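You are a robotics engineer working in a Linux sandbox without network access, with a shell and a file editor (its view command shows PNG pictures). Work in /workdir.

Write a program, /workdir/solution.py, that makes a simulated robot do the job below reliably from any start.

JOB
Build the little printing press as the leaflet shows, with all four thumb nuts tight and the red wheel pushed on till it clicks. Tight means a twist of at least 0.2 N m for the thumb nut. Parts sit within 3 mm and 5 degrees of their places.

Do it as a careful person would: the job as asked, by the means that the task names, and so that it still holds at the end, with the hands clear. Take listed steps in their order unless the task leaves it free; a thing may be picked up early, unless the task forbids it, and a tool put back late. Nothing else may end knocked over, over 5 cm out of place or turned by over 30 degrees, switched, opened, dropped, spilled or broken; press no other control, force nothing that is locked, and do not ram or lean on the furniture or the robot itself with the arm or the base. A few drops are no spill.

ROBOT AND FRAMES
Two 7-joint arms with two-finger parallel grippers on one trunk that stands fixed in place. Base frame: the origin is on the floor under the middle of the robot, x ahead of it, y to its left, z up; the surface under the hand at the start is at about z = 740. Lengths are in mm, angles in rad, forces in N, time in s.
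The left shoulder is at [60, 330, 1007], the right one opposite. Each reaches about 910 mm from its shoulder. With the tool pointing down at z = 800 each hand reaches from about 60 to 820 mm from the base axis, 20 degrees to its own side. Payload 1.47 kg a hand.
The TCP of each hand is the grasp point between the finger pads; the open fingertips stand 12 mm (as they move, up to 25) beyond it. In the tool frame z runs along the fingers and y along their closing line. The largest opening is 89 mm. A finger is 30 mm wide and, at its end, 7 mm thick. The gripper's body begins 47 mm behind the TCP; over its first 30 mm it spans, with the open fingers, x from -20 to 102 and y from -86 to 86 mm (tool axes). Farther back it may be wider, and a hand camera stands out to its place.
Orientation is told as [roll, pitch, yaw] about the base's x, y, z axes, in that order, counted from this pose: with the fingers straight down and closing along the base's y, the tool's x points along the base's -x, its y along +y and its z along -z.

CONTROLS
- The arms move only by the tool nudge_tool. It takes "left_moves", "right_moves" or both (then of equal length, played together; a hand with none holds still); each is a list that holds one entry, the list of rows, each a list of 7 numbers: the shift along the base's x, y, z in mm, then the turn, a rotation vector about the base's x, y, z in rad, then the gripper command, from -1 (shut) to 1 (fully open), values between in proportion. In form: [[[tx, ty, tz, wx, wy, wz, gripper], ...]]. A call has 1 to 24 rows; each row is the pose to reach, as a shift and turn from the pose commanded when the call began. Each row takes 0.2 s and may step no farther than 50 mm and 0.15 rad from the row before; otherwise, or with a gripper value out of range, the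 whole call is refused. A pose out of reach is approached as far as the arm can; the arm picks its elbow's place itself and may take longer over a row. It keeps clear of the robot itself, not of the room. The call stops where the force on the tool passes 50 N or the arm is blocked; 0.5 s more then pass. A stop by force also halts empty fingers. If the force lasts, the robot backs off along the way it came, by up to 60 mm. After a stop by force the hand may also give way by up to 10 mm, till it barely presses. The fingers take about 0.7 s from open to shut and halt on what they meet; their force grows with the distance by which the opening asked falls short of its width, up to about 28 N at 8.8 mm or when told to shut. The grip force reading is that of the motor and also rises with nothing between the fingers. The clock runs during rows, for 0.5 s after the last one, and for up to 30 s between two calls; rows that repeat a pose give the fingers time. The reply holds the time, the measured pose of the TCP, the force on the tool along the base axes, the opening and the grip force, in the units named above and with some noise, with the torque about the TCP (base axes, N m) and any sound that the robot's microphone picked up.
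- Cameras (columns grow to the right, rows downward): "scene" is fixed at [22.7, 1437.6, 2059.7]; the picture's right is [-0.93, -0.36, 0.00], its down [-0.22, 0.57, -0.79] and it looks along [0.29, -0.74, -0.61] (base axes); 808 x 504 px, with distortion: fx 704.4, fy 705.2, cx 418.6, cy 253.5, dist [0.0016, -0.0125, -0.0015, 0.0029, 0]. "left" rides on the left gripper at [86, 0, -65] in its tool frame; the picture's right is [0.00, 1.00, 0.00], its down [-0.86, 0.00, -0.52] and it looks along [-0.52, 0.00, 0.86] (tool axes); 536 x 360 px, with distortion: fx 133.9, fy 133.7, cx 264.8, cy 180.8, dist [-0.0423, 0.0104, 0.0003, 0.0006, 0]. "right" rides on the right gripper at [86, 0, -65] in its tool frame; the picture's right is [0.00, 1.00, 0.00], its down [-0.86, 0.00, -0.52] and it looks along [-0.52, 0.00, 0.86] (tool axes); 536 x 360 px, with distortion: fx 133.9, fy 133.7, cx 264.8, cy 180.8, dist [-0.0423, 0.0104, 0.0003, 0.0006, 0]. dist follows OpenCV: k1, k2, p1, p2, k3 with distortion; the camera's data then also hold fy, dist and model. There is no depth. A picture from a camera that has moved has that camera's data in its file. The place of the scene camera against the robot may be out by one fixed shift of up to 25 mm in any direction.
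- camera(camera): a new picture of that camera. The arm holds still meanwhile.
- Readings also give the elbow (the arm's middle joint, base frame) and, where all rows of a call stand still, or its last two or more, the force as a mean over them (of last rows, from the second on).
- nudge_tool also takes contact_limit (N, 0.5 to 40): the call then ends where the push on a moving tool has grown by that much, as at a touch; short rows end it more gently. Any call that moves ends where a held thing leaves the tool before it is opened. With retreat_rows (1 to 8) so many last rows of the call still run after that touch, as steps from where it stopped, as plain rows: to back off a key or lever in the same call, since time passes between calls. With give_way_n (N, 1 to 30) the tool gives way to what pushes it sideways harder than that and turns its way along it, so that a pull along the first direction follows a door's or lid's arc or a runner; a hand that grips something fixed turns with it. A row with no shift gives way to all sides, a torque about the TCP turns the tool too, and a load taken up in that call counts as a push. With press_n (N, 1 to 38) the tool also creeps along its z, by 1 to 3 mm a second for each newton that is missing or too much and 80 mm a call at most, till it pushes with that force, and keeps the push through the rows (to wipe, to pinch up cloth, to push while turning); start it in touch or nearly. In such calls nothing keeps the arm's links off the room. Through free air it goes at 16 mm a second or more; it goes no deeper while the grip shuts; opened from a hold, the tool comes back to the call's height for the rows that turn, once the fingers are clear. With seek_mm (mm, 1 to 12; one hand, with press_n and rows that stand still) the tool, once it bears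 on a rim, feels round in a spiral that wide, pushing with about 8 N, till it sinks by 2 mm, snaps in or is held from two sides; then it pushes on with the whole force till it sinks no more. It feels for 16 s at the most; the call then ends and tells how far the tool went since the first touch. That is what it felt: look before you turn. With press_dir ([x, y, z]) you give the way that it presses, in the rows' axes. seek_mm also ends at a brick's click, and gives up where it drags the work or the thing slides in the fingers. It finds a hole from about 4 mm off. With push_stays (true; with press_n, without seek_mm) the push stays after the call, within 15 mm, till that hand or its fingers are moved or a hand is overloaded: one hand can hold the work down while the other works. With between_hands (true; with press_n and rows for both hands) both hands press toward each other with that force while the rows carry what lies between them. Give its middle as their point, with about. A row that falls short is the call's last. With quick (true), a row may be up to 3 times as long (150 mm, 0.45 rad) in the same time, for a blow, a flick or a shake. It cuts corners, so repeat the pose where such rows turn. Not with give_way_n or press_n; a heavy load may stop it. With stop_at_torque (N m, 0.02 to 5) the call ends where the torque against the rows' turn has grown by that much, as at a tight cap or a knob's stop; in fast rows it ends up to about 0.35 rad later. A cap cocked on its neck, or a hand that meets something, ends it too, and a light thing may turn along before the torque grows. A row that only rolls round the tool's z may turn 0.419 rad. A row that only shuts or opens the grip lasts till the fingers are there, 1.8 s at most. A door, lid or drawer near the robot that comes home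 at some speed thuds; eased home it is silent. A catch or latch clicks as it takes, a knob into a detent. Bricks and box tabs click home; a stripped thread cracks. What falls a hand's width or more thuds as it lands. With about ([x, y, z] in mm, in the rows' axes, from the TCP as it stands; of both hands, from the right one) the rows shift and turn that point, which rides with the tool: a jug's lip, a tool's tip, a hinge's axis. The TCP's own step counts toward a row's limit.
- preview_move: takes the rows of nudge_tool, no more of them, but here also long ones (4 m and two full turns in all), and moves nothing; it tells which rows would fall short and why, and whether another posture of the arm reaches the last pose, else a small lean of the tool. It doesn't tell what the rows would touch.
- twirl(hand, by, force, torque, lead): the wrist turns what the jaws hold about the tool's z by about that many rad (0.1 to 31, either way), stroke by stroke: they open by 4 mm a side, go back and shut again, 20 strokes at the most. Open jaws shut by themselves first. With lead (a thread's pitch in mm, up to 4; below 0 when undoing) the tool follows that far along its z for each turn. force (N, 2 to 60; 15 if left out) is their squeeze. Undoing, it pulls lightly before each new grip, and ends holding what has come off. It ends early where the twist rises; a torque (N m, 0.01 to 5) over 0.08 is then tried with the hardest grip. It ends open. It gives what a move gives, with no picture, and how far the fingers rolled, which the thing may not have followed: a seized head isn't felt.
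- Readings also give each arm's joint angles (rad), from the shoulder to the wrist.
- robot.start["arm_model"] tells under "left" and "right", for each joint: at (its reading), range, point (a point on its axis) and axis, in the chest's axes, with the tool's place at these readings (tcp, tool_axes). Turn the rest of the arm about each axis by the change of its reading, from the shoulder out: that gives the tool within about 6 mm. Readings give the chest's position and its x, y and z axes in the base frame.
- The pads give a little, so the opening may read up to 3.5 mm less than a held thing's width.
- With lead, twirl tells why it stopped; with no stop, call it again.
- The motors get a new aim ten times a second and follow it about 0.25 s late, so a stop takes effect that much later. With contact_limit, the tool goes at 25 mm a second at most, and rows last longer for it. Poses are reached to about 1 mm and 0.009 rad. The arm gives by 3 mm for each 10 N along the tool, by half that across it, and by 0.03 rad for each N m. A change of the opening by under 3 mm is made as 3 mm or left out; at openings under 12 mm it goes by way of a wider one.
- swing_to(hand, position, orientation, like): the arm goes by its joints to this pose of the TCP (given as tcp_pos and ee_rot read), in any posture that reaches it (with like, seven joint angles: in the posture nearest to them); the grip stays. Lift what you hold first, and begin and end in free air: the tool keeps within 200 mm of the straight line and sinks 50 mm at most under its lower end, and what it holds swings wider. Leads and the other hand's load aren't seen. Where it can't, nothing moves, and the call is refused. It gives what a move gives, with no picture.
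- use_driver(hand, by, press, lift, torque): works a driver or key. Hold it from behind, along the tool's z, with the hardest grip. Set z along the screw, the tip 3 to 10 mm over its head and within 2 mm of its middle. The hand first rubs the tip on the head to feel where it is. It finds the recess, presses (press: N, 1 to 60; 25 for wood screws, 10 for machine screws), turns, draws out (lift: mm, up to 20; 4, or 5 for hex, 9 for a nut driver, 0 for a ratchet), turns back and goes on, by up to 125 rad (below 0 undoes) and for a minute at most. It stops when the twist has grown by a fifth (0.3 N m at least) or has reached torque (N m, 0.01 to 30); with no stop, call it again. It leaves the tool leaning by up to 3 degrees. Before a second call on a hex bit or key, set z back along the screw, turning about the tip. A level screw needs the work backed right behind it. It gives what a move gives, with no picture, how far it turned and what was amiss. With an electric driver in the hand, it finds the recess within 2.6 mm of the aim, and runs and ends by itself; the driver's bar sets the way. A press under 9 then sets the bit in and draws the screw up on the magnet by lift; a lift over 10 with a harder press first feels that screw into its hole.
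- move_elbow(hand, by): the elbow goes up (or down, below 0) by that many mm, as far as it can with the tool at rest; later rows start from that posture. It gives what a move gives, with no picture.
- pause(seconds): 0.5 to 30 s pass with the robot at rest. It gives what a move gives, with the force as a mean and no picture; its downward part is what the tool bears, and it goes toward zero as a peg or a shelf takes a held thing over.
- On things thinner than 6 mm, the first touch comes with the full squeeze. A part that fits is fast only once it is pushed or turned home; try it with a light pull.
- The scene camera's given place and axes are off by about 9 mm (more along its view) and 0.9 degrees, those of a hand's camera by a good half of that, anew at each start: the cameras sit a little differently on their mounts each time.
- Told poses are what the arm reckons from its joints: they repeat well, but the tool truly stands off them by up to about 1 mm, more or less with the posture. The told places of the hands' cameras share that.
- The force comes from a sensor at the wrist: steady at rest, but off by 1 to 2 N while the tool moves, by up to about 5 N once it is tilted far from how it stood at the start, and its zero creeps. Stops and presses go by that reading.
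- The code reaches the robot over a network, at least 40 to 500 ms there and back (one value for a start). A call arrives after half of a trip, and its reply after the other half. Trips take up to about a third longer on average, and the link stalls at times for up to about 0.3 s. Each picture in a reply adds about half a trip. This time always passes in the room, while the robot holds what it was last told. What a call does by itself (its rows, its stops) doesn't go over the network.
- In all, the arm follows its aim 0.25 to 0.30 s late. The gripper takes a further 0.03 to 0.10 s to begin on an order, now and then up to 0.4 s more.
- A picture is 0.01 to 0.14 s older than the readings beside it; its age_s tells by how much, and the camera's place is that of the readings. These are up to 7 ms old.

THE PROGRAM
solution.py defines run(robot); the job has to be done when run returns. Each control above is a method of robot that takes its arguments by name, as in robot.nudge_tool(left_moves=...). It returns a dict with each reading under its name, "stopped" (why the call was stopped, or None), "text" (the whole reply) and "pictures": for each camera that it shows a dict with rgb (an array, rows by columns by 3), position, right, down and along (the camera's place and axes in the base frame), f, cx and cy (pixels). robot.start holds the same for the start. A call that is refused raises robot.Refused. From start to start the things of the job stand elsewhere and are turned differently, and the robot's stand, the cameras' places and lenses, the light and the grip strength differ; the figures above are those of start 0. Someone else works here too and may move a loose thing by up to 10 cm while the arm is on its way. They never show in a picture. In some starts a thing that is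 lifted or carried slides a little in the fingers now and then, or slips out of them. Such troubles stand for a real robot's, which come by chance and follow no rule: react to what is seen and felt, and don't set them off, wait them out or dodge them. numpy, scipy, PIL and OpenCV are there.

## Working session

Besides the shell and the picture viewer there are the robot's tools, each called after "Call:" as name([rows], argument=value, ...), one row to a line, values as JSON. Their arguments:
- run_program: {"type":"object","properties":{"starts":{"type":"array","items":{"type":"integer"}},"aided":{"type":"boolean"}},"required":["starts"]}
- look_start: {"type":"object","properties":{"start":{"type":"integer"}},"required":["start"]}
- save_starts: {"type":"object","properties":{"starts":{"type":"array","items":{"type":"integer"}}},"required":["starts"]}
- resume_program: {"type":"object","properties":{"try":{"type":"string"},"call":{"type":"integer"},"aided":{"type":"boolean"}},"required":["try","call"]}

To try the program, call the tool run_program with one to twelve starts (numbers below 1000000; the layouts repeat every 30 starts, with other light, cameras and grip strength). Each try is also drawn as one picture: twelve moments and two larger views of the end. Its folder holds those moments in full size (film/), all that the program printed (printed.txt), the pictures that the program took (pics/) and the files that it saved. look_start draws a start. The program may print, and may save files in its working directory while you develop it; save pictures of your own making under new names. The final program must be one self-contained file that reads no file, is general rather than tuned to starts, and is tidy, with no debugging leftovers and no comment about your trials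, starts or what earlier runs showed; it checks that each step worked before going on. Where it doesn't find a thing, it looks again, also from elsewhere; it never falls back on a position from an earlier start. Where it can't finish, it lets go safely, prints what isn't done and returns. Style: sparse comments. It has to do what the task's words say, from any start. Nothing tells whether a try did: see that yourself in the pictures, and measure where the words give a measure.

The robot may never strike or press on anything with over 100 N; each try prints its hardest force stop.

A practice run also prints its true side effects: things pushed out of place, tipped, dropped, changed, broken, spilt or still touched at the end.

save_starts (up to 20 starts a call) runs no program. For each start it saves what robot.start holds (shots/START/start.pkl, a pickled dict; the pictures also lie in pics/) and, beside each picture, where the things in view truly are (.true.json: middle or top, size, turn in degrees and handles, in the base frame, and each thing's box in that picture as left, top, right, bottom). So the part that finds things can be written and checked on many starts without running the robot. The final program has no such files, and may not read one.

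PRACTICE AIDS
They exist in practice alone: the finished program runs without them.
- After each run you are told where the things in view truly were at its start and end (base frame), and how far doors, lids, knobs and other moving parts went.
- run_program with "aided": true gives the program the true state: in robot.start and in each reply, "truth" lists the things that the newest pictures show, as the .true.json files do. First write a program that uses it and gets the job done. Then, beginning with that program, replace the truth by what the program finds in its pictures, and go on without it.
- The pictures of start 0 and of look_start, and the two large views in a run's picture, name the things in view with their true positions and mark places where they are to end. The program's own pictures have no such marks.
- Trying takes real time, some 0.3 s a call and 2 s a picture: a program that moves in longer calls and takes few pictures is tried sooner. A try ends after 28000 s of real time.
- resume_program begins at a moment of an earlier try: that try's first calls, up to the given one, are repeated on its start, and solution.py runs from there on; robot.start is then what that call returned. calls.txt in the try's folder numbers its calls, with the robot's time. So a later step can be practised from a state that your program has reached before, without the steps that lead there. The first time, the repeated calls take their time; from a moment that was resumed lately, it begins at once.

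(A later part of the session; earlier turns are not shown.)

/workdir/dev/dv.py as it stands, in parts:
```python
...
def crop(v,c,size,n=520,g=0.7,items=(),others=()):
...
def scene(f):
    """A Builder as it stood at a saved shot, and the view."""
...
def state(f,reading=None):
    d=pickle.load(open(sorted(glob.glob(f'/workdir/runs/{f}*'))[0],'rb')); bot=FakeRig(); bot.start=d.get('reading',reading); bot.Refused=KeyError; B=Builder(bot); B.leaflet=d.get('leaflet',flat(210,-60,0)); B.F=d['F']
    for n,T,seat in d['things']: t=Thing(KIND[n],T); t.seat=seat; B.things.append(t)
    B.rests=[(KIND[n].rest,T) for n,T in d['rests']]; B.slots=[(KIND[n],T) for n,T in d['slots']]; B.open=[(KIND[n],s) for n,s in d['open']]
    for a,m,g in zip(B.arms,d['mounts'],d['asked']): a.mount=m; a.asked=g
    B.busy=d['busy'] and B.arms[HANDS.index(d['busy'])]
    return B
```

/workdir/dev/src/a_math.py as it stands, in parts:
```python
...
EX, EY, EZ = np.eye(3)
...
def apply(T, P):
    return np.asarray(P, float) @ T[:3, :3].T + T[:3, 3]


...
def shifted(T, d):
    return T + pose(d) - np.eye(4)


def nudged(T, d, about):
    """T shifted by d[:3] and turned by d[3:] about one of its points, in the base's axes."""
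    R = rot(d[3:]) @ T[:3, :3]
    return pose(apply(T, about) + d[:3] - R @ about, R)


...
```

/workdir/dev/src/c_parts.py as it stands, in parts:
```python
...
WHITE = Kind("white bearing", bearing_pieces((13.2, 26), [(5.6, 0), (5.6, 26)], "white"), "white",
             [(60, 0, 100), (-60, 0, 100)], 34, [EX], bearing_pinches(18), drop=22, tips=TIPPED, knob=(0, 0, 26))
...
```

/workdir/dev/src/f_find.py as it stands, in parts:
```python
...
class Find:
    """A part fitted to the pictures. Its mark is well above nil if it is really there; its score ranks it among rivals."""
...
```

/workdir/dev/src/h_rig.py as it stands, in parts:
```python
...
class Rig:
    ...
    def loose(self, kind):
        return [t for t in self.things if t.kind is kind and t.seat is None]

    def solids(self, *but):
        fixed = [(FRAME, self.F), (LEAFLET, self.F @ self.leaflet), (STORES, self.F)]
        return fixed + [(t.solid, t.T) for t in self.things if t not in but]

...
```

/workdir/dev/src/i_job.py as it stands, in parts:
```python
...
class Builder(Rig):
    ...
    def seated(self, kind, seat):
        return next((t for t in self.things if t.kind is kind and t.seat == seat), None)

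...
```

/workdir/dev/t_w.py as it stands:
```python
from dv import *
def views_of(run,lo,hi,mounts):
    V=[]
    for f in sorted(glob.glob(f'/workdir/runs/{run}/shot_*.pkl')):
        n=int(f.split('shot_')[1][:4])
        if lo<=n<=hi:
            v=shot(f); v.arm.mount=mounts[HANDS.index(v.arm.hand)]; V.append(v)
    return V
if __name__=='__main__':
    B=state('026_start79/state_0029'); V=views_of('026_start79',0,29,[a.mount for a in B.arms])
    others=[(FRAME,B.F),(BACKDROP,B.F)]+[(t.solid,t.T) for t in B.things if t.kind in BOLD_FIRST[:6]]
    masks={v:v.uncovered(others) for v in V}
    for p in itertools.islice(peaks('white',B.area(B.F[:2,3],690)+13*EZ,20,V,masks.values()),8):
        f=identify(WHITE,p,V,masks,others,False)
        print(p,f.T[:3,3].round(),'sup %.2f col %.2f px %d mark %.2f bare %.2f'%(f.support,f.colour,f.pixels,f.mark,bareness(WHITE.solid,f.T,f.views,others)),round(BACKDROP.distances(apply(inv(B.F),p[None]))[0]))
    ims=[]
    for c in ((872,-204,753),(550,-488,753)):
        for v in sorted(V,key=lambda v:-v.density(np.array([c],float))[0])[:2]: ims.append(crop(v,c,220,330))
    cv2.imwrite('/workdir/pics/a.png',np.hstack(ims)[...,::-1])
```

```bash
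cd /workdir/dev; cat src/g_plan.py src/h_rig.py; cat dv.py
```

```text
# ---------------------------------------------------------------- choosing grasps

def over(kind, tool, height):
    """The tool on its way down to a part, which stays midway between the fingers; the wheel's rim needs a slanting way."""
    return shifted(tool, height * (-tool[:3, 2] if kind is WHEEL else unit(EZ - tool[2, 1] * tool[:3, 1])))


def blocked(tools, gap, obstacles):
    """Which of these tool poses put a corner of the hand into the table or an obstacle."""
    corners = gripper(round(gap))[0].corners
    corners = np.c_[corners, np.ones(len(corners))][corners[:, 2] > -115].T
    hit = (tools[:, 2] @ corners).min(1) < TABLE + 1.4
    for B, TB in obstacles:
        if not hit.all() and np.linalg.norm(tools[0, :3, 3] - apply(TB, B.middle)) < B.radius + 230:
            free = np.nonzero(~hit)[0]
            Q = ((inv(TB) @ tools[free])[:, :3] @ corners).transpose(0, 2, 1)
            near = np.all((Q > B.low) & (Q < B.high), -1)
            hit[free[np.nonzero(near)[0][B.distances(Q[near]) < 1.4]]] = True
    return hit


class Stop:
    """All ways for one arm to stand at a part, to take it or to leave it; checked as they are asked for."""

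    def __init__(self, arm, thing, T, obstacles, rise=None, way=EZ, drop=0, rough=True):
        self.arm, self.thing, self.obstacles, self.rise, self.way, self.drop = arm, thing, obstacles, rise, way, drop
        self.kind = kind = thing.kind
        self.ways = kind.turns if rise else kind.slanted
        self.parts = T @ self.ways
        lean = np.arccos(np.clip(-kind.holds[:, :3, 2] @ self.parts[:, 2, :3].T, -1, 1))
        g, v = np.nonzero((lean < 1.15) & ((kind.penalties[:, None] < ROUGH) | rough))
        tools, lean = self.parts[v] @ kind.holds[g], lean[g, v]
        stretch = np.maximum(arm.stretch(tools), arm.stretch(shifted(tools, way * (rise or HOVER))))
        inward = np.sum(tools[:, :2, 0] * unit(arm.shoulder[:2] - tools[:, :2, 3]), -1)
        cost = lean ** 2 + 0.3 * lean + 0.01 * np.maximum(stretch - REACH + 20, 0) + 2 * np.maximum(inward - 0.9, 0)
        cost += arm.aversion(tools) + v // len(kind.turns)
        good = (stretch <= REACH) & arm.spans(tools)
        for width in set(kind.widths):
            chosen = np.nonzero(good & (kind.widths[g] == width))[0]
            for i in np.array_split(chosen, len(chosen) // 300 + 1):
                good[i] = ~blocked(shifted(tools[i], way * drop), width + 9, obstacles)
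        self.grasps, self.turns, self.tools, self.cost = g[good], v[good], tools[good], cost[good]
        self.checked, self.detail = np.zeros(len(self.cost), bool), np.zeros(len(self.cost))

    def least(self):
        """For each grasp, the cost of its cheapest way."""
        least = np.full(len(self.kind.holds), np.inf)
        np.minimum.at(least, self.grasps, self.cost)
        return least

    def cheapest(self, grasp):
        return np.where(self.grasps == grasp, self.cost, np.inf).argmin()

    def check(self, i):
        """Checks one way; like ways that aren't checked yet then count as less hopeful."""
        grasp, tool = self.grasps[i], self.tools[i]
        if not self.kind.fits(grasp):
            self.cost[self.grasps == grasp] = np.inf
            return 0
        extra, detail = (self.leaving if self.rise else self.taking)(tool, self.kind.widths[grasp])
        same = ~self.checked & (np.abs(self.tools - tool).max((1, 2)) < 1e-3)
        self.cost[same] += extra
        self.checked[same], self.detail[same] = True, detail
        self.cost[~self.checked] += 0.002 + 0.3 * min(extra, 0.3) * alike(self.tools[~self.checked], tool, 0.2)
        return 1

    def room(self, gap, *tools):
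        least = 5.0
        for T in tools:
            if least > 1.4:
                least = min(least, clearance([(gripper(round(gap))[0], T)], self.obstacles, 5))
        return least

    def taking(self, tool, width):
        room = self.room(width, tool, shifted(tool, 15 * EZ))
        hover = over(self.kind, tool, HOVER)
        for spare in (24, 16, 10) if room > 1.4 and self.arm.stretch(hover) < REACH else ():
            wide = self.room(width + spare, *(over(self.kind, tool, d) for d in (0, 20, 38, HOVER)))
            if wide > (3.5 if spare > 10 else 2):
                if self.arm.reaches([hover, tool], self.obstacles):
                    unseen = max(0.8 - showing(Thing(self.kind, self.parts[0]), hover, self.obstacles), 0)
                    return 0.01 * (24 - spare) + 0.04 * (10 - room - wide) + 0.6 * unseen, width + spare
                break
        return np.inf, 0

    def leaving(self, seated, width):
        drops = [d for d in (0, 2, 4, 6, 8, 10, 12, 14, 16, 19, 22, 28, 36, 46, 56, 66) if d <= self.drop]
        if self.room(width + 9, shifted(seated, self.way * self.drop)) > 1.4:
            for drop in drops:
                tool = shifted(seated, self.way * drop)
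                room = self.room(width + 9, tool, tool @ flat(0, 0, -18))
                if room > (2.4 if drop < self.drop else 1.4):
                    room = min(room, self.room(width, *(shifted(seated, self.way * h) for h in np.linspace(drop, self.rise, 3))))
                    if room > 1.4 and self.arm.reaches([shifted(seated, self.way * self.rise), tool], self.obstacles):
                        return 0.02 * drop + 0.04 * (5 - room), drop
        return np.inf, 0


class Plan:
    def __init__(self, source, target, i, j):
        self.source, self.arm, self.thing, self.grasp = source, source.arm, source.thing, source.grasps[i]
        self.hold, self.width = source.kind.holds[self.grasp], source.kind.widths[self.grasp]
        self.turn, self.gap = source.ways[source.turns[i]], source.detail[i]
        self.goal, self.drop, self.rise, self.way = target.parts[target.turns[j]], target.detail[j], target.rise, target.way


def graspable(arms, thing, obstacles):
    stops = [Stop(arm, thing, thing.T, obstacles) for arm in arms]
    return best_plan([(stop, stop) for stop in stops]) is not None


def lump(thing, way):
    """A stand-in for a part that is to slide this way: the fingers close round it anyhow, or push it, shut."""
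    kind, P = copy.copy(thing.kind), apply(thing.T, thing.solid.corners)
    centre, spots, grasps = np.r_[thing.middle[:2], thing.floor + 8], [], []
    for close in map(level, range(0, 180, 15)):
        span = (P - centre) @ close
        if np.ptp(span) < 64:
            spots.append((centre + close * (span.max() + span.min()) / 2, close, np.ceil(np.ptp(span))))
    rear = centre - way * ((centre - P) @ way).max()
    spots += [(rear - 16 * way, way, 0), (rear - 30 * way, np.cross(EZ, way), 0)]
    for (spot, close, width), lean, aside in itertools.product(spots, np.radians(range(-60, 61, 10)), range(-16, 17, 4)):
        z = rot(close * lean) @ -EZ
        x = np.cross(close, z)
        tip = spot + aside * np.cross(close, EZ) + (15.3 * abs(x[2]) - 5) * EZ
        if abs((spot - tip) @ x) < 14 and (spot - tip) @ z < 1:
            penalty = (not width) + 0.04 * abs((spot - tip) @ x) + 0.05 * max((spot - tip) @ z + 4, 0)
            grasps += [(pose(tip - fingertip(width) * z, np.c_[s * x, s * close, z]), width, penalty) for s in (1, -1)]
    holds, kind.widths, kind.penalties = map(np.array, zip(*grasps))
    kind.holds = inv(thing.T) @ holds
    kind.turns = kind.slanted = np.eye(4)[None]
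    return Thing(kind, thing.T)


def best_plan(pairs, patience=600):
    """A cheap grasp that works at both stops of one of these pairs, or None."""
    least = {stop: stop.least() for pair in pairs for stop in pair}
    while patience > 0 and pairs:
        totals = np.array([least[a] + least[b] + a.kind.penalties for a, b in pairs])
        if not np.isfinite(totals.min()):
            break
        k, grasp = np.unravel_index(totals.argmin(), totals.shape)
        a, b = pairs[k]
        i, j = a.cheapest(grasp), b.cheapest(grasp)
        if a.checked[i] and b.checked[j]:
            return Plan(a, b, i, j)
        stop, i = (b, j) if a.checked[i] else (a, i)
        patience -= stop.check(i)
        least[stop] = stop.least()
    return None


# ---------------------------------------------------------------- moving and looking about the table

class Rig:
    """The robot and what it knows of the table."""

    def __init__(self, robot):
        self.robot, self.reading = robot, dict(robot.start)
        self.arms = [Arm(self, hand) for hand in HANDS]
        self.F, self.things, self.rests, self.busy = None, [], [], None
        self.lost, self.letdowns, self.slots, self.clicked, self.leaflet = [], [], [], False, flat(200, -60, 0)

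    def call(self, name, **arguments):
        try:
            reply = getattr(self.robot, name)(**arguments)
        except self.robot.Refused as refusal:
            raise Trouble(f"the robot refused: {refusal}")
        self.reading.update(reply)
        snap, click, pop = (str(reply.get("heard")).rfind(sound) for sound in ("snap", "click", "pop"))
        if max(snap, click, pop) >= 0:
            self.clicked = max(snap, click) > pop
        return reply

    def look(self, arm):
        view = View(self.call("camera", camera=arm.hand)["pictures"][arm.hand], arm)
        if self.things and self.missing(BRONZE) or any(t.floor > TABLE + 30 for t in self.loose(BRONZE) if t is not arm.load):
            view.mind_base(self.F)
        return view

    def loose(self, kind):
        return [t for t in self.things if t.kind is kind and t.seat is None]

    def solids(self, *but):
        fixed = [(FRAME, self.F), (LEAFLET, self.F @ self.leaflet), (STORES, self.F)]
        return fixed + [(t.solid, t.T) for t in self.things if t not in but]

    def obstacles(self, *but):
        return self.solids(*but) + self.rests if self.F is not None else []

    def parking(self, arm):
        return tool_pose(vec(360, 470 * arm.side, 1030, 0, 0, 1.57 * arm.side))

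    def park(self):
        if self.busy:
            self.travel(self.busy, self.parking(self.busy), hold=0)
        self.busy = None

    def travel(self, arm, goal, gap=None, hold=2):
        """Goes through free air to `goal`: straight where the arm stays well placed, else by its joints, high up."""
        if self.busy is not arm:
            self.park()
        self.busy, load = arm, arm.load
        hand, obstacles = gripper(round(arm.gap if gap is None else gap))[0], self.obstacles(load)
        if gap is not None and abs(gap - arm.asked) > 2:
            if clearance([(hand, arm.T)], obstacles, 6) < 6:
                self.travel(arm, tool_pose(arm.raised(stance(arm.T), 970)), hold=0)
            arm.jaws(gap)

        def room(T):
            return clearance([(hand, T)] + ([(load.solid, T @ load.hold)] if load else []), obstacles, 14)

        route = arm.route(arm.T, arm.q, goal, room, obstacles)
        upright = arm.upright(goal)
        if route is None or upright is not None and np.abs(route[1] - upright)[:6].max() > (1.0 if load else 0.6):
            here, there = (tool_pose(arm.raised(stance(T), 1030)) for T in (arm.T, goal))
            start = arm.upright(there)
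            if start is not None and arm.route(there, start, goal, room, obstacles):
                straight = [np.r_[here[:3, 3], 0, 0, stance(here)[5] + turn] for turn in (0, 0.8, -0.8, 1.6, -1.6)]
                tops = [here] + [tool_pose(arm.raised(s, 0)) for s in straight]
                up = next(filter(None, (arm.route(arm.T, arm.q, top, room, obstacles) for top in tops)), None)
                if not (arm.drive(up[0], room) if up else arm.creep(*map(tool_pose, arm.climb(stance(arm.T), 1030)), limit=10) < 20):
                    arm.shunned.append(goal)
                    raise Trouble("the arm was stopped on its way up")
                if not arm.swing(there) and arm.swing(self.parking(arm)):
                    arm.swing(there)
                route = arm.route(arm.T, arm.q, goal, room, obstacles)
        if route is None or not arm.drive(route[0] + [goal] * max(hold, not route[0]), room):
            arm.shunned.append(goal)
            raise Trouble("the arm was stopped on its way" if route else "there is no free way")

    def tour(self, arm, stances):
        """Pictures from those of these stances that the arm gets to."""
        for s in stances:
            try:
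                self.travel(arm, tool_pose(arm.raised(vec(*s), 0)), None if arm.load else OPEN)
            except Trouble:
                continue
            yield self.look(arm)

    def round_trip(self, arm, shift=0):
        (x, y), s = self.F[:2, 3] + shift, arm.side
        return list(self.tour(arm, [
            (520, y + 330 * s, 990, 0, 0, 0.7 * s), (x - 20, y + 10 * s, 935, 0, 0, (0.45 if y * s < 230 else 0.9) * s),
            (x - 10, y, 935, 0, 0, 1.57 * s), (x + 20, y, 935, 0, -0.4, 3.14 * s),
            (x + 30, y + 280 * s, 960, 0, -0.5, 3.14 * s), (450, y + 230 * s, 960, 0, -0.5, 3.14 * s)]))

    def survey(self):
        """Finds the frame, sets the hand cameras right by it, and finds the parts."""
        views = [View(self.reading["pictures"][arm.hand], arm) for arm in self.arms]
        for arm in self.arms:
            arm.swing(self.parking(arm))
        self.F = find_frame(views)
        for arm, y in itertools.product(self.arms, (0, 250)):
            if self.F is None:
                self.F = find_frame(list(self.tour(arm, [(480, y * arm.side, 1100, 0, 0, a * arm.side) for a in (0.7, 1.57)])))
        if self.F is None:
            raise Trouble("the frame was not found")
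        views, fits = [], []
        for arm in self.arms:
            own = self.round_trip(arm)
            if len(own) < 3:
                raise Trouble("the frame can't be looked at")
            F, _ = calibrate(own, self.F, (14, 10, 8, 6, 4, 3))
            F, support = calibrate(own, F, (2, 1.5, 1.5))
            views += own
            fits.append((support - 0.002 * np.linalg.norm(F[:3, 3] - arm.shoulder), F))
        self.F = max(fits, key=lambda fit: fit[0])[1]
        self.leaflet = find_leaflet(self.F, views)
        for kind in BOLD_FIRST:
            for find in discover(kind, len(kind.seats), views, self.solids(), self.area(self.F[:2, 3], 690), False):
                self.things.append(Thing(kind, find.T))
                if kind.rest:
                    self.rests.append((kind.rest, flat(*find.T[:2, 3], TABLE, heading(find.T))))
                    self.slots.append((kind, find.T))

    def area(self, place, half):
        x, y = place
        return table_grid(3.0, TABLE, (max(x - half, BRINK), min(x + half, self.F[0, 3] + 290)), (y - half, y + half))

    def floors(self, kind):
        """Grids over the frame's base and the bed, where a dropped part may lie, and the robot's stand, where a nut may roll."""
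        if kind is NUT and self.missing(BRONZE):
            return []  # A bronze bearing in the frame would pass for a nut.
        tops = [(self.F, 39, 125)] + [(t.T, 6, 92) for t in self.things if t.kind is BED]
        stand = [table_grid(3.0, TABLE, (40, BRINK + 10), (-420, 420))] * (kind is NUT)
        return [apply(T, table_grid(3.0, z, (-42, 43), (-y, y))) for T, z, y in tops] + stand

    def missing(self, kind):
        return len(kind.seats) - sum(t.kind is kind for t in self.things)

    def forget(self, thing, in_vain=False):
        self.things.remove(thing)
        self.lost.append(thing.middle[:2])
        if in_vain:
            self.letdowns.append(thing)

    def candidates(self, kind, wanted, views, grid):
        """The likeliest parts of this kind, leaving out places where it has often been sought in vain."""
        vain = [t.middle for t in self.letdowns if t.kind is kind]
        finds = discover(kind, wanted + len(vain) // 3, views, self.solids(), grid, True)
        for floor in self.floors(kind) if sum(find.mark > 0.28 for find in finds) < wanted else ():
            finds += [find for find in discover(kind, 1, views, self.solids(), floor, True) if find.pixels > 200]
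        things = [Thing(kind, find.T) for find in sorted(finds, key=lambda find: -find.mark)]
        return [t for t in things if sum(np.linalg.norm(t.middle - place) < 40 for place in vain) < 3][:wanted]

    def vantages(self, arm, place):
        (x, y), s, z = place, arm.side, 1000 if arm.load else 920
        return [arm.raised(vec(*v), 0) for v in (
            (x, y, z, 0, 0, 1.57 * s), (x - 70, y + 60 * s, z, 0, 0, 0.7 * s), (x - 20, y - 70 * s, z, 0, -0.2, 2.6 * s),
            (x + 20, y, z + 40, 0, -0.4, 3.14 * s), (x - 60, y, z + 60, 0, 0, 0.3 * s), (x - 20, y, z, 0, -0.4, -1.57 * s))]

    def view_of(self, thing, arm, tool, gap=None):
        """A picture of a loose part from this tool pose or, if it is hidden from there, from a better one."""
        others = self.solids(thing, arm.load)
        share = showing(thing, tool, others)
        if share < 0.5:
            shares = [(min(showing(thing, tool_pose(s), others), 0.8), s) for s in self.vantages(arm, thing.middle[:2])]
            for view in self.tour(arm, [s for better, s in sorted(shares, key=lambda pair: -pair[0]) if better > share + 0.15]):
                return view
        self.travel(arm, tool, gap)
        return self.look(arm)

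    def search_near(self, place):
        """Looks from three sides at a place where something is amiss, and finds anew the parts that have moved."""
        cramped = {a: sum(a.upright(tool_pose(s)) is not None for s in self.vantages(a, place)) < 3 for a in self.arms}
        arm = min(self.arms, key=lambda a: (cramped[a], abs(place[1] - a.shoulder[1]) - 150 * (a is self.busy)))
        views = list(itertools.islice(self.tour(arm, self.vantages(arm, place)), 3))
        if len(views) < 2:
            return
        for thing in [t for t in self.things if t.seat is None and np.linalg.norm(t.middle[:2] - place) < 200]:
            find = Find(thing.kind, thing.T, views, self.solids(thing), 0.3)
            if find.pixels > 150 and find.mark < 0.1:
                self.things.remove(thing)
        for kind in filter(self.missing, BOLD_FIRST):
            for thing in self.candidates(kind, self.missing(kind), views, self.area(place, 300)):
                self.things.append(thing)
                if np.linalg.norm(thing.middle[:2] - place) > 150:
                    self.forget(thing)

    def follow_up(self):
        """Looks at the places where parts were lost or glimpsed."""
        for _ in range(6):
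            if self.lost and any(map(self.missing, KINDS)):
                self.search_near(self.lost.pop(0))
        self.lost.clear()

    def search(self, kinds):
        """Looks all over the table for the missing parts of these kinds; False if some stay missing."""
        for shift in (vec(0, 0), vec(60, -110), vec(-80, 110), vec(-150, -200)):
            if any(map(self.missing, kinds)):
                views = [view for arm in sorted(self.arms, key=lambda a: a is not self.busy) for view in self.round_trip(arm, shift)]
                for kind in filter(self.missing, kinds):
                    things = self.candidates(kind, self.missing(kind) + 1, views, self.area(self.F[:2, 3], 750))
                    self.lost += [thing.middle[:2] for thing in things]
                if shift[0] > 0:
                    self.lost += [vec(BRINK, y) for y in (130, -130)]
                self.follow_up()
                if shift[0] > 0:
                    self.letdowns.clear()
        return not any(map(self.missing, kinds))
import sys,glob,pickle,time,json
for f in sorted(glob.glob('/workdir/dev/src/*.py')): exec(compile(open(f).read(),f,'exec'))
from shots import sheet,gam
np.set_printoptions(suppress=True,linewidth=200,precision=2)
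class FakeRig: pass
def dataset(run):
    rig=FakeRig(); arms={}; views=[]; truth={}
    for f in sorted(glob.glob(f'/workdir/runs/{run}/shot_*.pkl')):
        d=pickle.load(open(f,'rb')); rig.reading=d; h=list(d['pictures'])[0]
        if h not in arms: arms[h]=Arm(rig,h)
        v=View(d['pictures'][h],arms[h]); v.name=f.split('shot_')[1][:-4]; views.append(v)
        for t in d.get('truth',[]): truth[(t['name'],tuple(t['centre']))]=t
    return arms,views,list(truth.values())
def overlay(v,items,size=500,pad=8,others=()):
    E=[v.edges(S,inv(v.T)@T,others) for S,T in items]; uv=np.vstack([e[1] for e in E]); o=np.concatenate([e[4] for e in E])
    if not len(uv): return np.zeros((10,10,3),np.uint8)
    x0,y0=np.maximum(uv.min(0)-pad,0).astype(int); x1,y1=(uv.max(0)+pad).astype(int)
    sub=(v.rgb[y0:y1,x0:x1]*255).astype(np.uint8); z=size/max(sub.shape[:2])
    im=gam(cv2.resize(sub,None,fx=z,fy=z,interpolation=cv2.INTER_CUBIC))
    for p,a in zip(uv,o): cv2.circle(im,tuple(np.round(((p-[x0,y0]+.5)*z-.5)*16).astype(int).tolist()),14,(255,0,0) if a else (0,255,255),-1,cv2.LINE_AA,4)
    return im[::-1,::-1].copy()
NAMES={'bronze bearing':'bronze bearing','drive roller':'drive roller','orange guide roller':'guide roller','brown press bed':'bed','dark top roller':'top roller','white bearing':'white bearing','black bridge':'bridge','thumb nut':'thumb nut','red hand wheel':'wheel'}
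KIND={k.name:k for k in KINDS}; SOL={k.name:k.solid for k in KINDS}
def true_pose(t):
    k=NAMES[t['name']]; S=SOL[k]; R=rot(EZ*np.radians(t['yaw']+90))
    return k,pose(np.array(t['centre'])-R@S.middle,R)
def crop(v,c,size,n=520,g=0.7,items=(),others=()):
    eye=v.T[:3,3]; d=unit(np.array(c,float)-eye); ex=-v.T[:3,0]; ex=unit(ex-d*(ex@d)); ey=np.cross(d,ex)
    a=np.linspace(-size/2,size/2,n); P=np.array(c)+a[None,:,None]*ex+a[:,None,None]*ey
    uv=v.project(apply(inv(v.T),P)).astype(np.float32)
    im=gam((np.clip(cv2.remap(v.rgb,uv[...,0],uv[...,1],cv2.INTER_CUBIC),0,1)*255).astype(np.uint8),g)
    for S,T in items:
        e=v.edges(S,inv(v.T)@T,others); r=apply(T,e[0])-eye; r=r/(r@d)[:,None]*np.linalg.norm(np.array(c)-eye)
        for p,o in zip(np.c_[r@ex,r@ey]/size*(n-1)+(n-1)/2,e[4]): cv2.circle(im,tuple(np.round(p*16).astype(int).tolist()),14,(255,0,0) if o else (0,255,255),-1,cv2.LINE_AA,4)
    return im
def shot(f):
    f=glob.glob(f if f.startswith('/') else f'/workdir/runs/{f}*')[0]
    d=pickle.load(open(f,'rb')); rig=FakeRig(); rig.reading=d; h=list(d['pictures'])[0]; a=Arm(rig,h); a.mount=d['mount']
    v=View(d['pictures'][h],a); v.d=d; v.name=f.split('shot_')[1][:-4]; return v
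def scene(f):
    """A Builder as it stood at a saved shot, and the view."""
    f=glob.glob(f'/workdir/runs/{f}*')[0]; d=pickle.load(open(f,'rb'))
    bot=FakeRig(); bot.start=d; bot.Refused=KeyError; B=Builder(bot); B.leaflet=d.get('leaflet',flat(210,-60,0)); B.F=d['F']; h=list(d['pictures'])[0]
    for n,T,seat in d['things']: t=Thing(KIND[n],T); t.seat=seat; B.things.append(t)
    a=B.arms[HANDS.index(h)]; a.mount=d['mount']
    if d.get('load'):
        n,hold,w=d['load']; c=B.loose(KIND[n]); a.load=t=c[d.get('index',0)]; t.hold,t.width=hold,w
    v=View(d['pictures'][h],a); v.d=d; return B,a,v
def state(f,reading=None):
    d=pickle.load(open(sorted(glob.glob(f'/workdir/runs/{f}*'))[0],'rb')); bot=FakeRig(); bot.start=d.get('reading',reading); bot.Refused=KeyError; B=Builder(bot); B.leaflet=d.get('leaflet',flat(210,-60,0)); B.F=d['F']
    for n,T,seat in d['things']: t=Thing(KIND[n],T); t.seat=seat; B.things.append(t)
    B.rests=[(KIND[n].rest,T) for n,T in d['rests']]; B.slots=[(KIND[n],T) for n,T in d['slots']]; B.open=[(KIND[n],s) for n,s in d['open']]
    for a,m,g in zip(B.arms,d['mounts'],d['asked']): a.mount=m; a.asked=g
    B.busy=d['busy'] and B.arms[HANDS.index(d['busy'])]
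    return B
```

```bash
cd /workdir/dev; export OMP_NUM_THREADS=1 OPENBLAS_NUM_THREADS=1; cat src/e_eye.py; cat > t_c1.py <<'E'
from dv import *
ims=[]
for n in (288,290,292,315,317,319,323):
    B,a,v=scene(f'045_start1126/shot_{n:04d}')
    c=(615,50,841) if n<300 else (632,56,841)
    ims.append(crop(v,c,70,300))
B,a,v=scene('045_start1126/shot_0338'); ims.append(crop(v,(590,100,866),70,300))
cv2.imwrite('/tmp/a.png',np.vstack([np.hstack(ims[:4]),np.hstack(ims[4:])])[...,::-1])
E
python t_c1.py
```

```text
# ---------------------------------------------------------------- seeing

def table_grid(step, z=TABLE, x=(280, 880), y=(-700, 500)):
    return np.stack(np.meshgrid(np.arange(*x, step), np.arange(*y, step), [z], indexing="ij"), -1)[:, :, 0]


def paint(image, points, value):
    cv2.fillConvexPoly(image, cv2.convexHull(np.round(points * 8).astype(np.int32)), value, cv2.LINE_8, 3)


def screened(eye, P, solids):
    """Which of these points lie behind these solids."""
    hidden, rays, ranges = np.zeros(len(P), bool), unit(P - eye), np.linalg.norm(P - eye, axis=1)
    for S, T in solids:
        offset = apply(T, S.middle) - eye
        near = ~hidden & (np.linalg.norm(np.cross(rays, offset), axis=1) < S.radius) & (ranges > np.linalg.norm(offset) - S.radius)
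        if near.any():
            hidden[near] = S.cast(apply(inv(T), eye), rays[near] @ T[:3, :3])[0] < ranges[near] - 1.0
    return hidden


def showing(thing, tool, others):
    """The share of a part that the hand's camera would see from this tool pose."""
    P = apply(thing.T, thing.solid.probes[::len(thing.solid.probes) // 25])
    return 1 - screened(apply(tool, CAMERA), P, others).mean()


class View:
    """One picture of a hand camera."""

    def __init__(self, picture, arm):
        self.arm, self.tool, self.gap = arm, arm.T, arm.gap
        u, _, v = np.linalg.svd(np.array([picture["right"], picture["down"], picture["along"]], float).T)
        self.told = pose(picture["position"], u @ v)
        self.focal = vec(picture["f"], picture.get("fy", picture["f"]))
        self.centre = vec(picture["cx"], picture["cy"])
        self.lens = np.array(picture.get("dist", np.zeros(5)), float)
        self.rgb = np.asarray(picture["rgb"][:int(self.centre[1] + 0.74 * self.focal[1])], np.float32) / 255
        self.linear = self.rgb ** 2.2
        self.size = vec(*self.rgb.shape[1::-1])
        self.fingers = (gripper(round(self.gap))[1], self.tool)

    @property
    def T(self):
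        return self.told @ self.arm.mount

    def project(self, Q):
        """Pixels of points that are given in the camera's frame."""
        k1, k2, p1, p2, k3 = self.lens
        z = np.maximum(Q[..., 2], 1.0)
        x, y = Q[..., 0] / z, Q[..., 1] / z
        r2 = np.minimum(x * x + y * y, 6.5)
        f = 1 + r2 * (k1 + r2 * (k2 + r2 * k3))
        return np.stack([x * f + 2 * p1 * x * y + p2 * (r2 + 2 * x * x),
                         y * f + p1 * (r2 + 2 * y * y) + 2 * p2 * x * y], -1) * self.focal + self.centre

    def pixels(self, P):
        return self.project(apply(inv(self.T), P))

    def inside(self, uv, border=5):
        return np.all((uv > border) & (uv < self.size - border), -1)

    def density(self, P):
        """Pixels per square millimetre at these points, as the camera faces them; nil outside the picture."""
        Q = apply(inv(self.T), P)
        return self.inside(self.project(Q)) * self.focal.prod() / np.sum(Q ** 2, -1)

    def odds(self):
        """For each stuff, the log odds that a pixel shows it."""
        q = np.log(cv2.GaussianBlur(self.rgb, (0, 0), 0.6) + 0.02)
        tone = np.dstack([q[..., 0] - q[..., 1], q[..., 2] - q[..., 1], q[..., 1]])
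        uv = self.pixels(table_grid(12.0)).reshape(-1, 2)
        samples = self.sample(tone, uv[None, self.inside(uv)])[0]
        table = np.median(samples[np.argsort(np.abs(samples[:, :2] - PINE) @ (2, 1))[:int(0.7 * len(samples))]], 0)
        tone -= table
        bare = np.exp(-np.sum((tone / np.float32([0.07, 0.2, 1])) ** 2, 2, keepdims=True))
        small = cv2.resize(np.dstack([tone * bare, bare]), None, fx=0.25, fy=0.25, interpolation=cv2.INTER_AREA)
        small = cv2.GaussianBlur(small, (0, 0), 2.5) + 0.05 * cv2.GaussianBlur(small, (0, 0), 10)
        around = cv2.resize(small[..., :3] / (small[..., 3:] + 1e-3), tone.shape[1::-1])
        layer = np.tanh(np.dstack([tone - around, around + np.float32([0, 0, table[2] + 0.7])]) @ TONES[:-1] + TONES[-1])
        p = {stuff: np.exp(layer @ np.float32(w[:-1]) + w[-1]) for stuff, w in STUFFS.items()}
        total = sum(p.values())
        odds = {stuff: np.clip(np.log(a / (0.6 * p["table"] + 0.04 * (total - a) + 1e-9)), -3, 3) for stuff, a in p.items()}
        return {**odds, "cap": -odds["red"]}

    def mind_base(self, F):
        """The frame's base has much the colour of bronze, so bronze is told there by how it stands out from the wood."""
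        base = self.uncovered([(WALLS, F)]) - self.uncovered([(FRAME, F)])
        q, weight = np.log(cv2.GaussianBlur(self.rgb, (0, 0), 0.6) + 0.02), cv2.erode(base, None)
        for _ in range(3):
            sums = cv2.GaussianBlur(np.dstack([q * weight[..., None], weight]), (0, 0), 8)
            excess = q - sums[..., :3] / (sums[..., 3:] + 1e-6)
            weight = cv2.erode(base, None) / (1 + (np.linalg.norm(excess, axis=2) / 0.12) ** 4)
        odds = np.clip(excess @ np.float32([40, -27, -2.4]) + 0.85 * self.odds["yellow"] - 1, -3, 3)
        self.odds["bronze"] = np.where(base > 0, odds, self.odds["bronze"])

    def uncovered(self, solids):
        """A mask of the pixels that neither the gripper nor these solids fill."""
        mask = np.ones(self.rgb.shape[:2], np.float32)
        for S, T in [self.fingers, *solids]:
            for rings, _ in S.pieces:
                Q = apply(inv(self.T) @ T, rings.reshape(-1, 3))
                a, b = Q[Q[:, 2] > 5, None], Q[Q[:, 2] <= 5]
                if len(a):
                    cuts = a + (b - a) * (a[..., 2:] - 5) / (a[..., 2:] - b[:, 2:])
                    paint(mask, self.project(np.vstack([a[:, 0], cuts.reshape(-1, 3)])), 0)
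        return mask

    def hidden(self, P, others):
        return screened(self.T[:3, 3], P, [self.fingers, *others])

    def edges(self, S, M, others, most=350):
        """The clean visible edges of S at pose M in the camera's frame: points, pixels, outward normals, stuffs."""
        eye = inv(M)[:3, 3]
        facing = np.einsum("nij,nj->ni", S.flanks, S.points - eye) < 0
        sharp = np.sum(S.flanks[:, 0] * S.flanks[:, 1], 1) < 0.8
        Q = apply(M, S.points)
        i = np.nonzero(((facing[:, 0] != facing[:, 1]) | facing[:, 0] & sharp) & self.inside(self.project(Q)))[0]
        i = i[::max(1, len(i) // (3 * most), int(0.5 * np.linalg.norm(eye - S.middle) / self.focal[0]))]
        ranges = np.linalg.norm(Q[i], axis=1)
        across = np.cross(unit(S.points[i] - eye), S.tangents[i])
        keep = (S.cast(eye, unit(S.points[i] - eye))[0] > ranges - 0.4) & (np.linalg.norm(across, axis=1) > 0.25)
        P, along, across = S.points[i][keep], S.tangents[i][keep], unit(across[keep])
        uv = self.project(apply(M, P))
        normal = unit(self.project(apply(M, P + 0.1 * along)) - uv)[:, ::-1] * (-1, 1)
        pixel = across * (0.1 / np.sum((self.project(apply(M, P + 0.1 * across)) - uv) * normal, 1))[:, None]
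        a, b, c, d = (S.cast(eye, unit(P + pixel * s - eye)) for s in (-1.5, -0.05, 0.05, 1.5))

        def same(p, q):
            smooth = (np.sum(p[2] * q[2], 1) > 0.75) & (np.abs(np.minimum(p[0], 1e4) - np.minimum(q[0], 1e4)) < 15)
            return (S.stuff[p[1]] == S.stuff[q[1]]) & ((p[1] < 0) | smooth)

        outline = S.stuff[b[1]] != S.stuff[c[1]]
        plain = (S.stuff[a[1]] == S.stuff[b[1]]) & (S.stuff[c[1]] == S.stuff[d[1]])
        keep = np.where(outline, plain, ~same(b, c) & same(a, b) & same(c, d))
        for s in (-2, 2):
            keep[keep] = ~self.hidden(apply(self.T @ M, (P + pixel * s)[keep]), others)
        flip = b[0] > c[0]
        normal[flip] *= -1
        stuff = S.stuff[np.where(flip, c[1], b[1])]
        keep &= stuff != "wood"
        return P[keep], uv[keep], normal[keep], stuff[keep], outline[keep]

    def sample(self, image, uv, border=cv2.BORDER_REPLICATE):
        uv = uv.astype(np.float32)
        return cv2.remap(image, uv[..., 0], uv[..., 1], cv2.INTER_LINEAR, borderMode=border)

    def steps(self, uv, normal, stuff, outline, reach):
        """Offset and strength of the likeliest colour step along each normal; an outline has its stuff within."""
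        s = np.arange(-reach - 1, reach + 1.01, 0.25)
        line = uv[:, None] + s[:, None] * normal[:, None]
        profile = sum(self.sample(self.linear, line + k * normal[:, None, ::-1] * (-1, 1)) for k in (-1, 0, 1)) / 3
        ahead, behind, s = profile[:, 6:], profile[:, :-6], s[3:-3]
        slope = np.linalg.norm(ahead - behind, axis=2)
        contrast = np.linalg.norm(np.log((ahead + 0.015) / (behind + 0.015)), axis=2)
        peak = (slope[:, 1:-1] >= slope[:, 2:]) & (slope[:, 1:-1] > slope[:, :-2])
        fitting = np.full(contrast.shape, 0.6 if reach <= 4 else 0.0)
        for name in STUFFS.keys() & set(stuff[outline]):
            i = outline & (stuff == name)
            within, beyond = (self.sample(self.odds[name], line[i, 3:-3] + d * normal[i, None]) for d in (-1.3, 1.3))
            fitting[i] = np.clip(0.45 + 0.1 * within + 0.15 * (within - beyond), 0.1, 1)
        merit = peak * (np.minimum(contrast, 1) * fitting * np.exp(-(s / reach) ** 2))[:, 1:-1]
        row, j = np.arange(len(uv)), merit.argmax(1) + 1
        left, top, right = slope[row, j - 1], slope[row, j], slope[row, j + 1]
        offset = s[j] + np.clip(0.125 * (left - right) / np.minimum(left - 2 * top + right, -1e-9), -0.25, 0.25)
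        return offset, np.clip(contrast[row, j] / 0.4, 0, 1) ** 2 * fitting[row, j] * (merit.max(1) > 0)


def align(S, views, place, sigma, reaches, others=()):
    """Fits parameters so that the edges of S at place(x, k), in camera k's frame, lie on those in the pictures.

    Also tells what share of the outline was met, and the parameters' remaining spread."""
    sigma = np.array(sigma, float)
    x, support, H = np.zeros(len(sigma)), 0.0, np.eye(len(sigma))
    for reach in reaches:
        found = []
        for k, view in enumerate(views):
            P, uv, normal, stuff, outline = view.edges(S, place(x * sigma, k), others)
            if len(P):
                offset, weight = view.steps(uv, normal, stuff, outline, reach)
                found.append((k, P, uv + normal * offset[:, None], normal, weight, outline))
        if not found:
            return x * sigma, 0.0, sigma

        def misses(y):
            return np.concatenate([np.sum((views[k].project(apply(place(y * sigma, k), P)) - uv) * n, 1)
                                   for k, P, uv, n, _, _ in found])

        weight, outline = (np.concatenate([f[j] for f in found]) for j in (4, 5))
        miss = misses(x)
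        J = np.array([misses(x + 1e-3 * e) - miss for e in np.eye(len(x))]).T * 1e3
        step = np.zeros(len(x))
        for scale in reach * np.linspace(0.6, 0.25, 6):
            w = weight / (1 + ((miss + J @ step) / max(scale, 0.5)) ** 2) ** 2 / (0.25 * reach) ** 2 / 3
            H = J.T @ (J * w[:, None]) + np.eye(len(x))
            step = -np.linalg.solve(H, J.T @ (w * miss) + x)
        x = x + step
        support = float(np.sum(weight * np.exp(-((miss + J @ step) / 0.8) ** 2)) / (np.where(outline, 1, 0.6).sum() + 3))
    return x * sigma, support, np.sqrt(np.diag(np.linalg.inv(H))) * sigma


def settle(S, T, views, sigma, reaches=(3, 2, 1.5, 1.5), others=()):
    cameras = [inv(view.T) for view in views]
    d, support, spread_ = align(S, views, lambda x, k: cameras[k] @ nudged(T, x, S.middle), sigma, reaches, others)
    return nudged(T, d, S.middle), support, spread_


def calibrate(views, F, reaches):
    """Finds the frame's pose together with the camera's true place on its hand."""
    arm = views[0].arm
    cameras = [view.T for view in views]
    sigma = [6, 6, 0.3, 0.001, 0.001, 0.03] + [4, 4, 5, 0.01, 0.01, 0.01] + [0.3, 0.3, 0.3, 1e-3, 1e-3, 1e-3] * len(views)

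    def place(x, k):
        return inv(cameras[k] @ twist(x[6:12]) @ twist(x[12 + 6 * k:18 + 6 * k])) @ F @ twist(x[:6])

    x, support, _ = align(FRAME, views, place, sigma, reaches)
    arm.mount = arm.mount @ twist(x[6:12])
    return F @ twist(x[:6]), support
```

View /tmp/a.png

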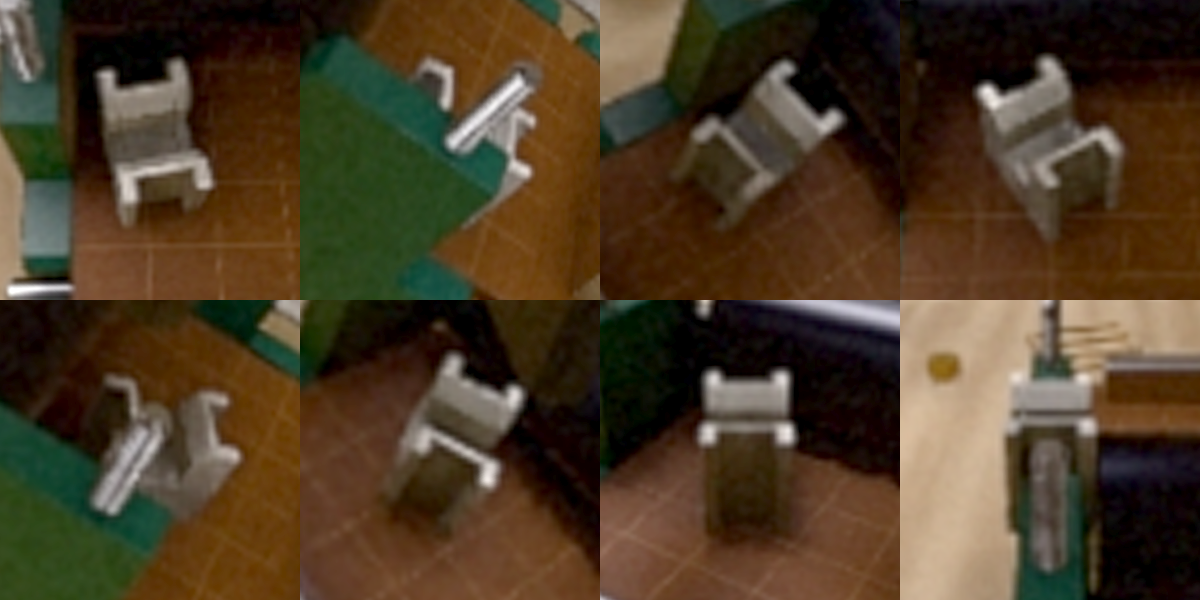

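```bash
cd /workdir/dev; export OMP_NUM_THREADS=1 OPENBLAS_NUM_THREADS=1; cat t_b4.py | head -30; cat > t_c2.py <<'E'
from dv import *
def both(T,views,others):
    out=[]
    for flip in (0,1):
        M=nudged(T,np.r_[0,0,0,T[:3,0]*np.pi*flip],WHITE.solid.middle)
        f=Find(WHITE,M,views,others,0.3); out.append((round(f.support,2),round(f.colour,2),round(f.score,2)))
    return out
for ns in ((288,290,292),(315,317,319),(323,),(338,)):
    vs=[scene(f'045_start1126/shot_{n:04d}') for n in ns]
    B=vs[0][0]; views=[v[2] for v in vs]
    st=scene('045_start1126/shot_0323')[0]
    T=st.loose(WHITE)[0].T
    if ns[0]==288: T=state('045_start1126/state_0292').loose(WHITE)[0].T
    if ns[0]==338: T=shifted(B.seated(WHITE,1).T,13*EZ)
    others=[(S,M) for S,M in B.solids() if np.linalg.norm(apply(M,S.middle)-apply(T,WHITE.solid.middle))>20]
    print(ns,T[:3,3],T[2,2],both(T,views,others))
    for v in views: print('   ',both(T,[v],others))
E
python t_c2.py
```

```text
from t_w import *
def groups(run):
    fs=sorted(glob.glob(f'/workdir/runs/{run}/shot_*_search_near.pkl')); ns=[int(f.split('shot_')[1][:4]) for f in fs]; G=[]
    for f,n in zip(fs,ns):
        if G and len(G[-1])<3 and n-G[-1][-1][1]<6: G[-1].append((f,n))
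        else: G.append([(f,n)])
    return [g for g in G if len(g)==3]
def cases(pat='043'):
    for run in sorted(r.split('/')[-1] for r in glob.glob(f'/workdir/runs/{pat}*')):
        for g in groups(run):
            B,a,v=scene(g[0][0][len('/workdir/runs/'):]); V=[shot(f) for f,n in g]
            if np.linalg.norm(v.tool[:2,3]-B.F[:2,3])>160: continue
            tr={tuple(t['centre']):t for w in V for t in w.d.get('truth',[]) if t['name']=='bronze bearing' and t['centre'][2]>780}
            B.things=[t for t in B.things if t.kind is not BRONZE or t.middle[2]<770]
            yield run,g[0][1],B,V,list(tr.values())
if __name__=='__main__':
    ims=[]
    for run,n,B,V,tr in cases():
        g=apply(B.F,table_grid(1.25,49,(-75,75),(-130,130)))
        ims.append(np.vstack([(np.clip(v.sample(v.rgb,v.pixels(g)),0,1)**0.7*255).astype(np.uint8) for v in V]))
        cv2.putText(ims[-1],f'{run[-4:]} {n}',(2,12),0,0.45,(255,255,255))
    print(len(ims)); n=9
    ims+=[ims[0]*0]*(-len(ims)%n)
    cv2.imwrite('/workdir/pics/a.png',np.vstack([np.hstack(ims[i:i+n]) for i in range(0,len(ims),n)])[...,::-1])
(288, 290, 292) [615.1   50.78 827.91] 0.9999997537126565 [(0.56, np.float64(2.7), np.float64(1.1)), (0.57, np.float64(2.65), np.float64(1.1))]
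    [(0.56, np.float64(2.64), np.float64(1.09)), (0.56, np.float64(2.66), np.float64(1.1))]
    [(0.64, np.float64(0.87), np.float64(0.82)), (0.6, np.float64(0.93), np.float64(0.79))]
    [(0.64, np.float64(2.74), np.float64(1.19)), (0.57, np.float64(2.74), np.float64(1.12))]
(315, 317, 319) [631.72  55.6  827.97] 0.999999903297401 [(0.6, np.float64(2.41), np.float64(1.08)), (0.6, np.float64(2.45), np.float64(1.09))]
    [(0.66, np.float64(2.74), np.float64(1.21)), (0.66, np.float64(2.81), np.float64(1.23))]
    [(0.5, np.float64(2.0), np.float64(0.9)), (0.5, np.float64(1.99), np.float64(0.9))]
    [(0.59, np.float64(2.23), np.float64(1.04)), (0.6, np.float64(2.26), np.float64(1.05))]
(323,) [631.72  55.6  827.97] 0.999999903297401 [(0.56, np.float64(0.72), np.float64(0.71)), (0.51, np.float64(1.09), np.float64(0.72))]
    [(0.56, np.float64(0.72), np.float64(0.71)), (0.51, np.float64(1.09), np.float64(0.72))]
(338,) [590.02 100.4  853.11] 0.9999996547871599 [(0.7, np.float64(1.89), np.float64(1.08)), (0.71, np.float64(1.89), np.float64(1.09))]
    [(0.7, np.float64(1.89), np.float64(1.08)), (0.71, np.float64(1.89), np.float64(1.09))]
```

```bash
cd /workdir/runs; grep -h "near \[" */log.txt | grep -o "white bearing@[^']*" | awk '{for(i=1;i<=NF;i++) if($i ~ /^lie/) print $i}' | sort | uniq -c | sort -rn | head; grep -l "white bearing does not go home" */log.txt
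```

```text
     59 lie0
     12 lie90
      3 lie93
      2 lie11
      1 lie9
      1 lie82
      1 lie81
      1 lie7
      1 lie180
      1 lie174
037_start1104/log.txt
045_start1126/log.txt
```

```bash
cd /workdir/dev; export OMP_NUM_THREADS=1 OPENBLAS_NUM_THREADS=1; grep -n "white" ../runs/037_start1104/log.txt | head -30 | cut -c1-200; cat src/b_solid.py; ls -d ../runs/* | wc -l; du -sh ../runs; df -h /workdir | tail -1
```

```text
152: 263    630 mount white bearing 0
153: 263    630   take <right white bearing@[ 638. -524.  753.] w18.7 gap43 d19 [  -0.   -0. -133.]->[ -0.   0. -90.]>
157: 269    644   set_in <right white bearing@[ 639. -523.  752.] w18.7 gap43 d19 [  -0.    0. -134.]->[ -0.   0. -90.]> 0
163: 278    661 push_home white bearing@[ 709. -150.  853.]
166: 290    685   !! Trouble the white bearing does not go home
169: 291    685 push_home white bearing@[ 709. -150.  853.]
172: 302    706   !! Trouble the white bearing does not go home
175: 303    706 push_home white bearing@[ 709. -150.  853.]
179: 317    734   !! Trouble the white bearing does not go home
182: 318    734 push_home white bearing@[ 709. -150.  853.]
186: 332    763   !! Trouble the white bearing does not go home
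190: 338    773 push_home white bearing@[ 709. -150.  853.]
199: 361    831 mount white bearing 1
200: 361    831   take <right white bearing@[ 579. -374.  754.] w18.7 gap43 d19 [   0.   -0. -172.]->[ -0.   0. -90.]>
204: 367    845   set_in <right white bearing@[ 580. -373.  753.] w18.7 gap43 d19 [   0.   -0. -172.]->[ -0.   0. -90.]> 1
211: 378    868 push_home white bearing@[ 589. -149.  853.]
214: 390    892   !! Trouble the white bearing does not go home
217: 391    892 push_home white bearing@[ 589. -149.  853.]
220: 401    912   !! Trouble the white bearing does not go home
223: 405    920 push_home white bearing@[ 589. -149.  853.]
# ---------------------------------------------------------------- shapes

def prism(outline, axis, lo, hi, stuff):
    """A convex outline in the two other axes, drawn out along `axis`."""
    outline = np.array(outline, float)
    return np.array([np.insert(outline, axis, v, axis=1) for v in (lo, hi)]), stuff


def box(x, y, z, stuff):
    return prism([(x[0], y[0]), (x[1], y[0]), (x[1], y[1]), (x[0], y[1])], 2, *z, stuff)


def rod(radius, axis, lo, hi, stuff, at=(0, 0), sides=24):
    a = np.arange(sides) * 2 * np.pi / sides
    return prism(np.c_[np.cos(a), np.sin(a)] * radius + at, axis, lo, hi, stuff)


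class Solid:
    """A union of convex pieces, with sample points along their edges."""

    def __init__(self, pieces, step=2.0):
        self.pieces = pieces
        self.stuff = np.array([stuff for _, stuff in pieces] + [""])
        self.corners = np.concatenate([rings.reshape(-1, 3) for rings, _ in pieces])
        self.low, self.high = self.corners.min(0), self.corners.max(0)
        self.middle = (self.low + self.high) / 2
        self.radius = np.linalg.norm(self.corners - self.middle, axis=1).max()
        normals, levels, edges, self.first, corner, face = [], [], [], [], 0, 0
        for (a, b), _ in pieces:
            n, i = len(a), np.arange(len(a))
            j = np.roll(i, -1)
            N = unit(np.vstack([np.cross(a[j] - a, b - a), np.cross(a[1] - a[0], a[2] - a[0]),
                                np.cross(b[1] - b[0], b[2] - b[0])]))
            on = np.vstack([a, a[0], b[0]])
            N *= np.sign(np.sum(N * (on - (a.mean(0) + b.mean(0)) / 2), 1))[:, None]
            normals.append(N)
            levels.append(np.sum(N * on, 1))
            edges.append(np.vstack([np.c_[i, j, i, 0 * i + n], np.c_[i + n, j + n, i, 0 * i + n + 1],
                                    np.c_[j, j + n, i, j]]) + (corner, corner, face, face))
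            self.first.append(face)
            corner, face = corner + 2 * n, face + n + 2
        self.normals, self.levels, edges = np.vstack(normals), np.concatenate(levels), np.vstack(edges)
        count = np.linalg.norm(self.corners[edges[:, 0]] - self.corners[edges[:, 1]], axis=1) // step + 1
        share = np.concatenate([(np.arange(c) + 0.5) / c for c in count])[:, None]
        edges = np.repeat(edges, count.astype(int), 0)
        a, b = self.corners[edges[:, 0]], self.corners[edges[:, 1]]
        points = a + (b - a) * share
        bare = self.distances(points) > -0.05
        self.points, self.tangents, self.flanks = points[bare], unit(b - a)[bare], self.normals[edges[bare, 2:]]
        self.probes = np.vstack([self.corners, self.points[::2]])

    def cast(self, origin, rays):
        """Range, piece and face normal at the first hit of each ray."""
        slope = (rays @ self.normals.T).astype(np.float32)
        slope[np.abs(slope) < 1e-7] = 1e-7
        t = (self.levels - self.normals @ origin).astype(np.float32) / slope
        entering = np.where(slope < 0, t, -np.inf)
        near = np.maximum.reduceat(entering, self.first, axis=1)
        far = np.minimum.reduceat(np.where(slope > 0, t, np.inf), self.first, axis=1)
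        near[(near >= far) | (near <= 0)] = np.inf
        piece, reach = near.argmin(1), near.min(1)
        face = (entering == reach[:, None]).argmax(1)
        return reach, np.where(np.isfinite(reach), piece, -1), self.normals[face]

    def distances(self, P):
        """A lower bound of each point's distance, negative inside."""
        return np.maximum.reduceat(P @ self.normals.T - self.levels, self.first, axis=1).min(1)

    def distance(self, P, cap):
        return self.distances(P[np.all((P > self.low - cap) & (P < self.high + cap), 1)]).min(initial=cap)


def clearance(movers, obstacles, cap, floor=TABLE):
    """The least distance, up to `cap`, between two lists of (solid, pose)."""
    least = cap
    for A, TA in movers:
        lowest = apply(TA, A.corners)[:, 2].min()
        least = min(least, lowest - floor)
        for B, TB in obstacles:
            if np.linalg.norm(apply(TA, A.middle) - apply(TB, B.middle)) < A.radius + B.radius + cap \
                    and lowest < apply(TB, B.corners)[:, 2].max() + cap:
                M = inv(TB) @ TA
                least = min(least, B.distance(apply(M, A.probes), cap), A.distance(apply(inv(M), B.probes), cap))
    return least


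180
9.7G	../runs
/dev/vda        252G   12G   70G  14% /
```

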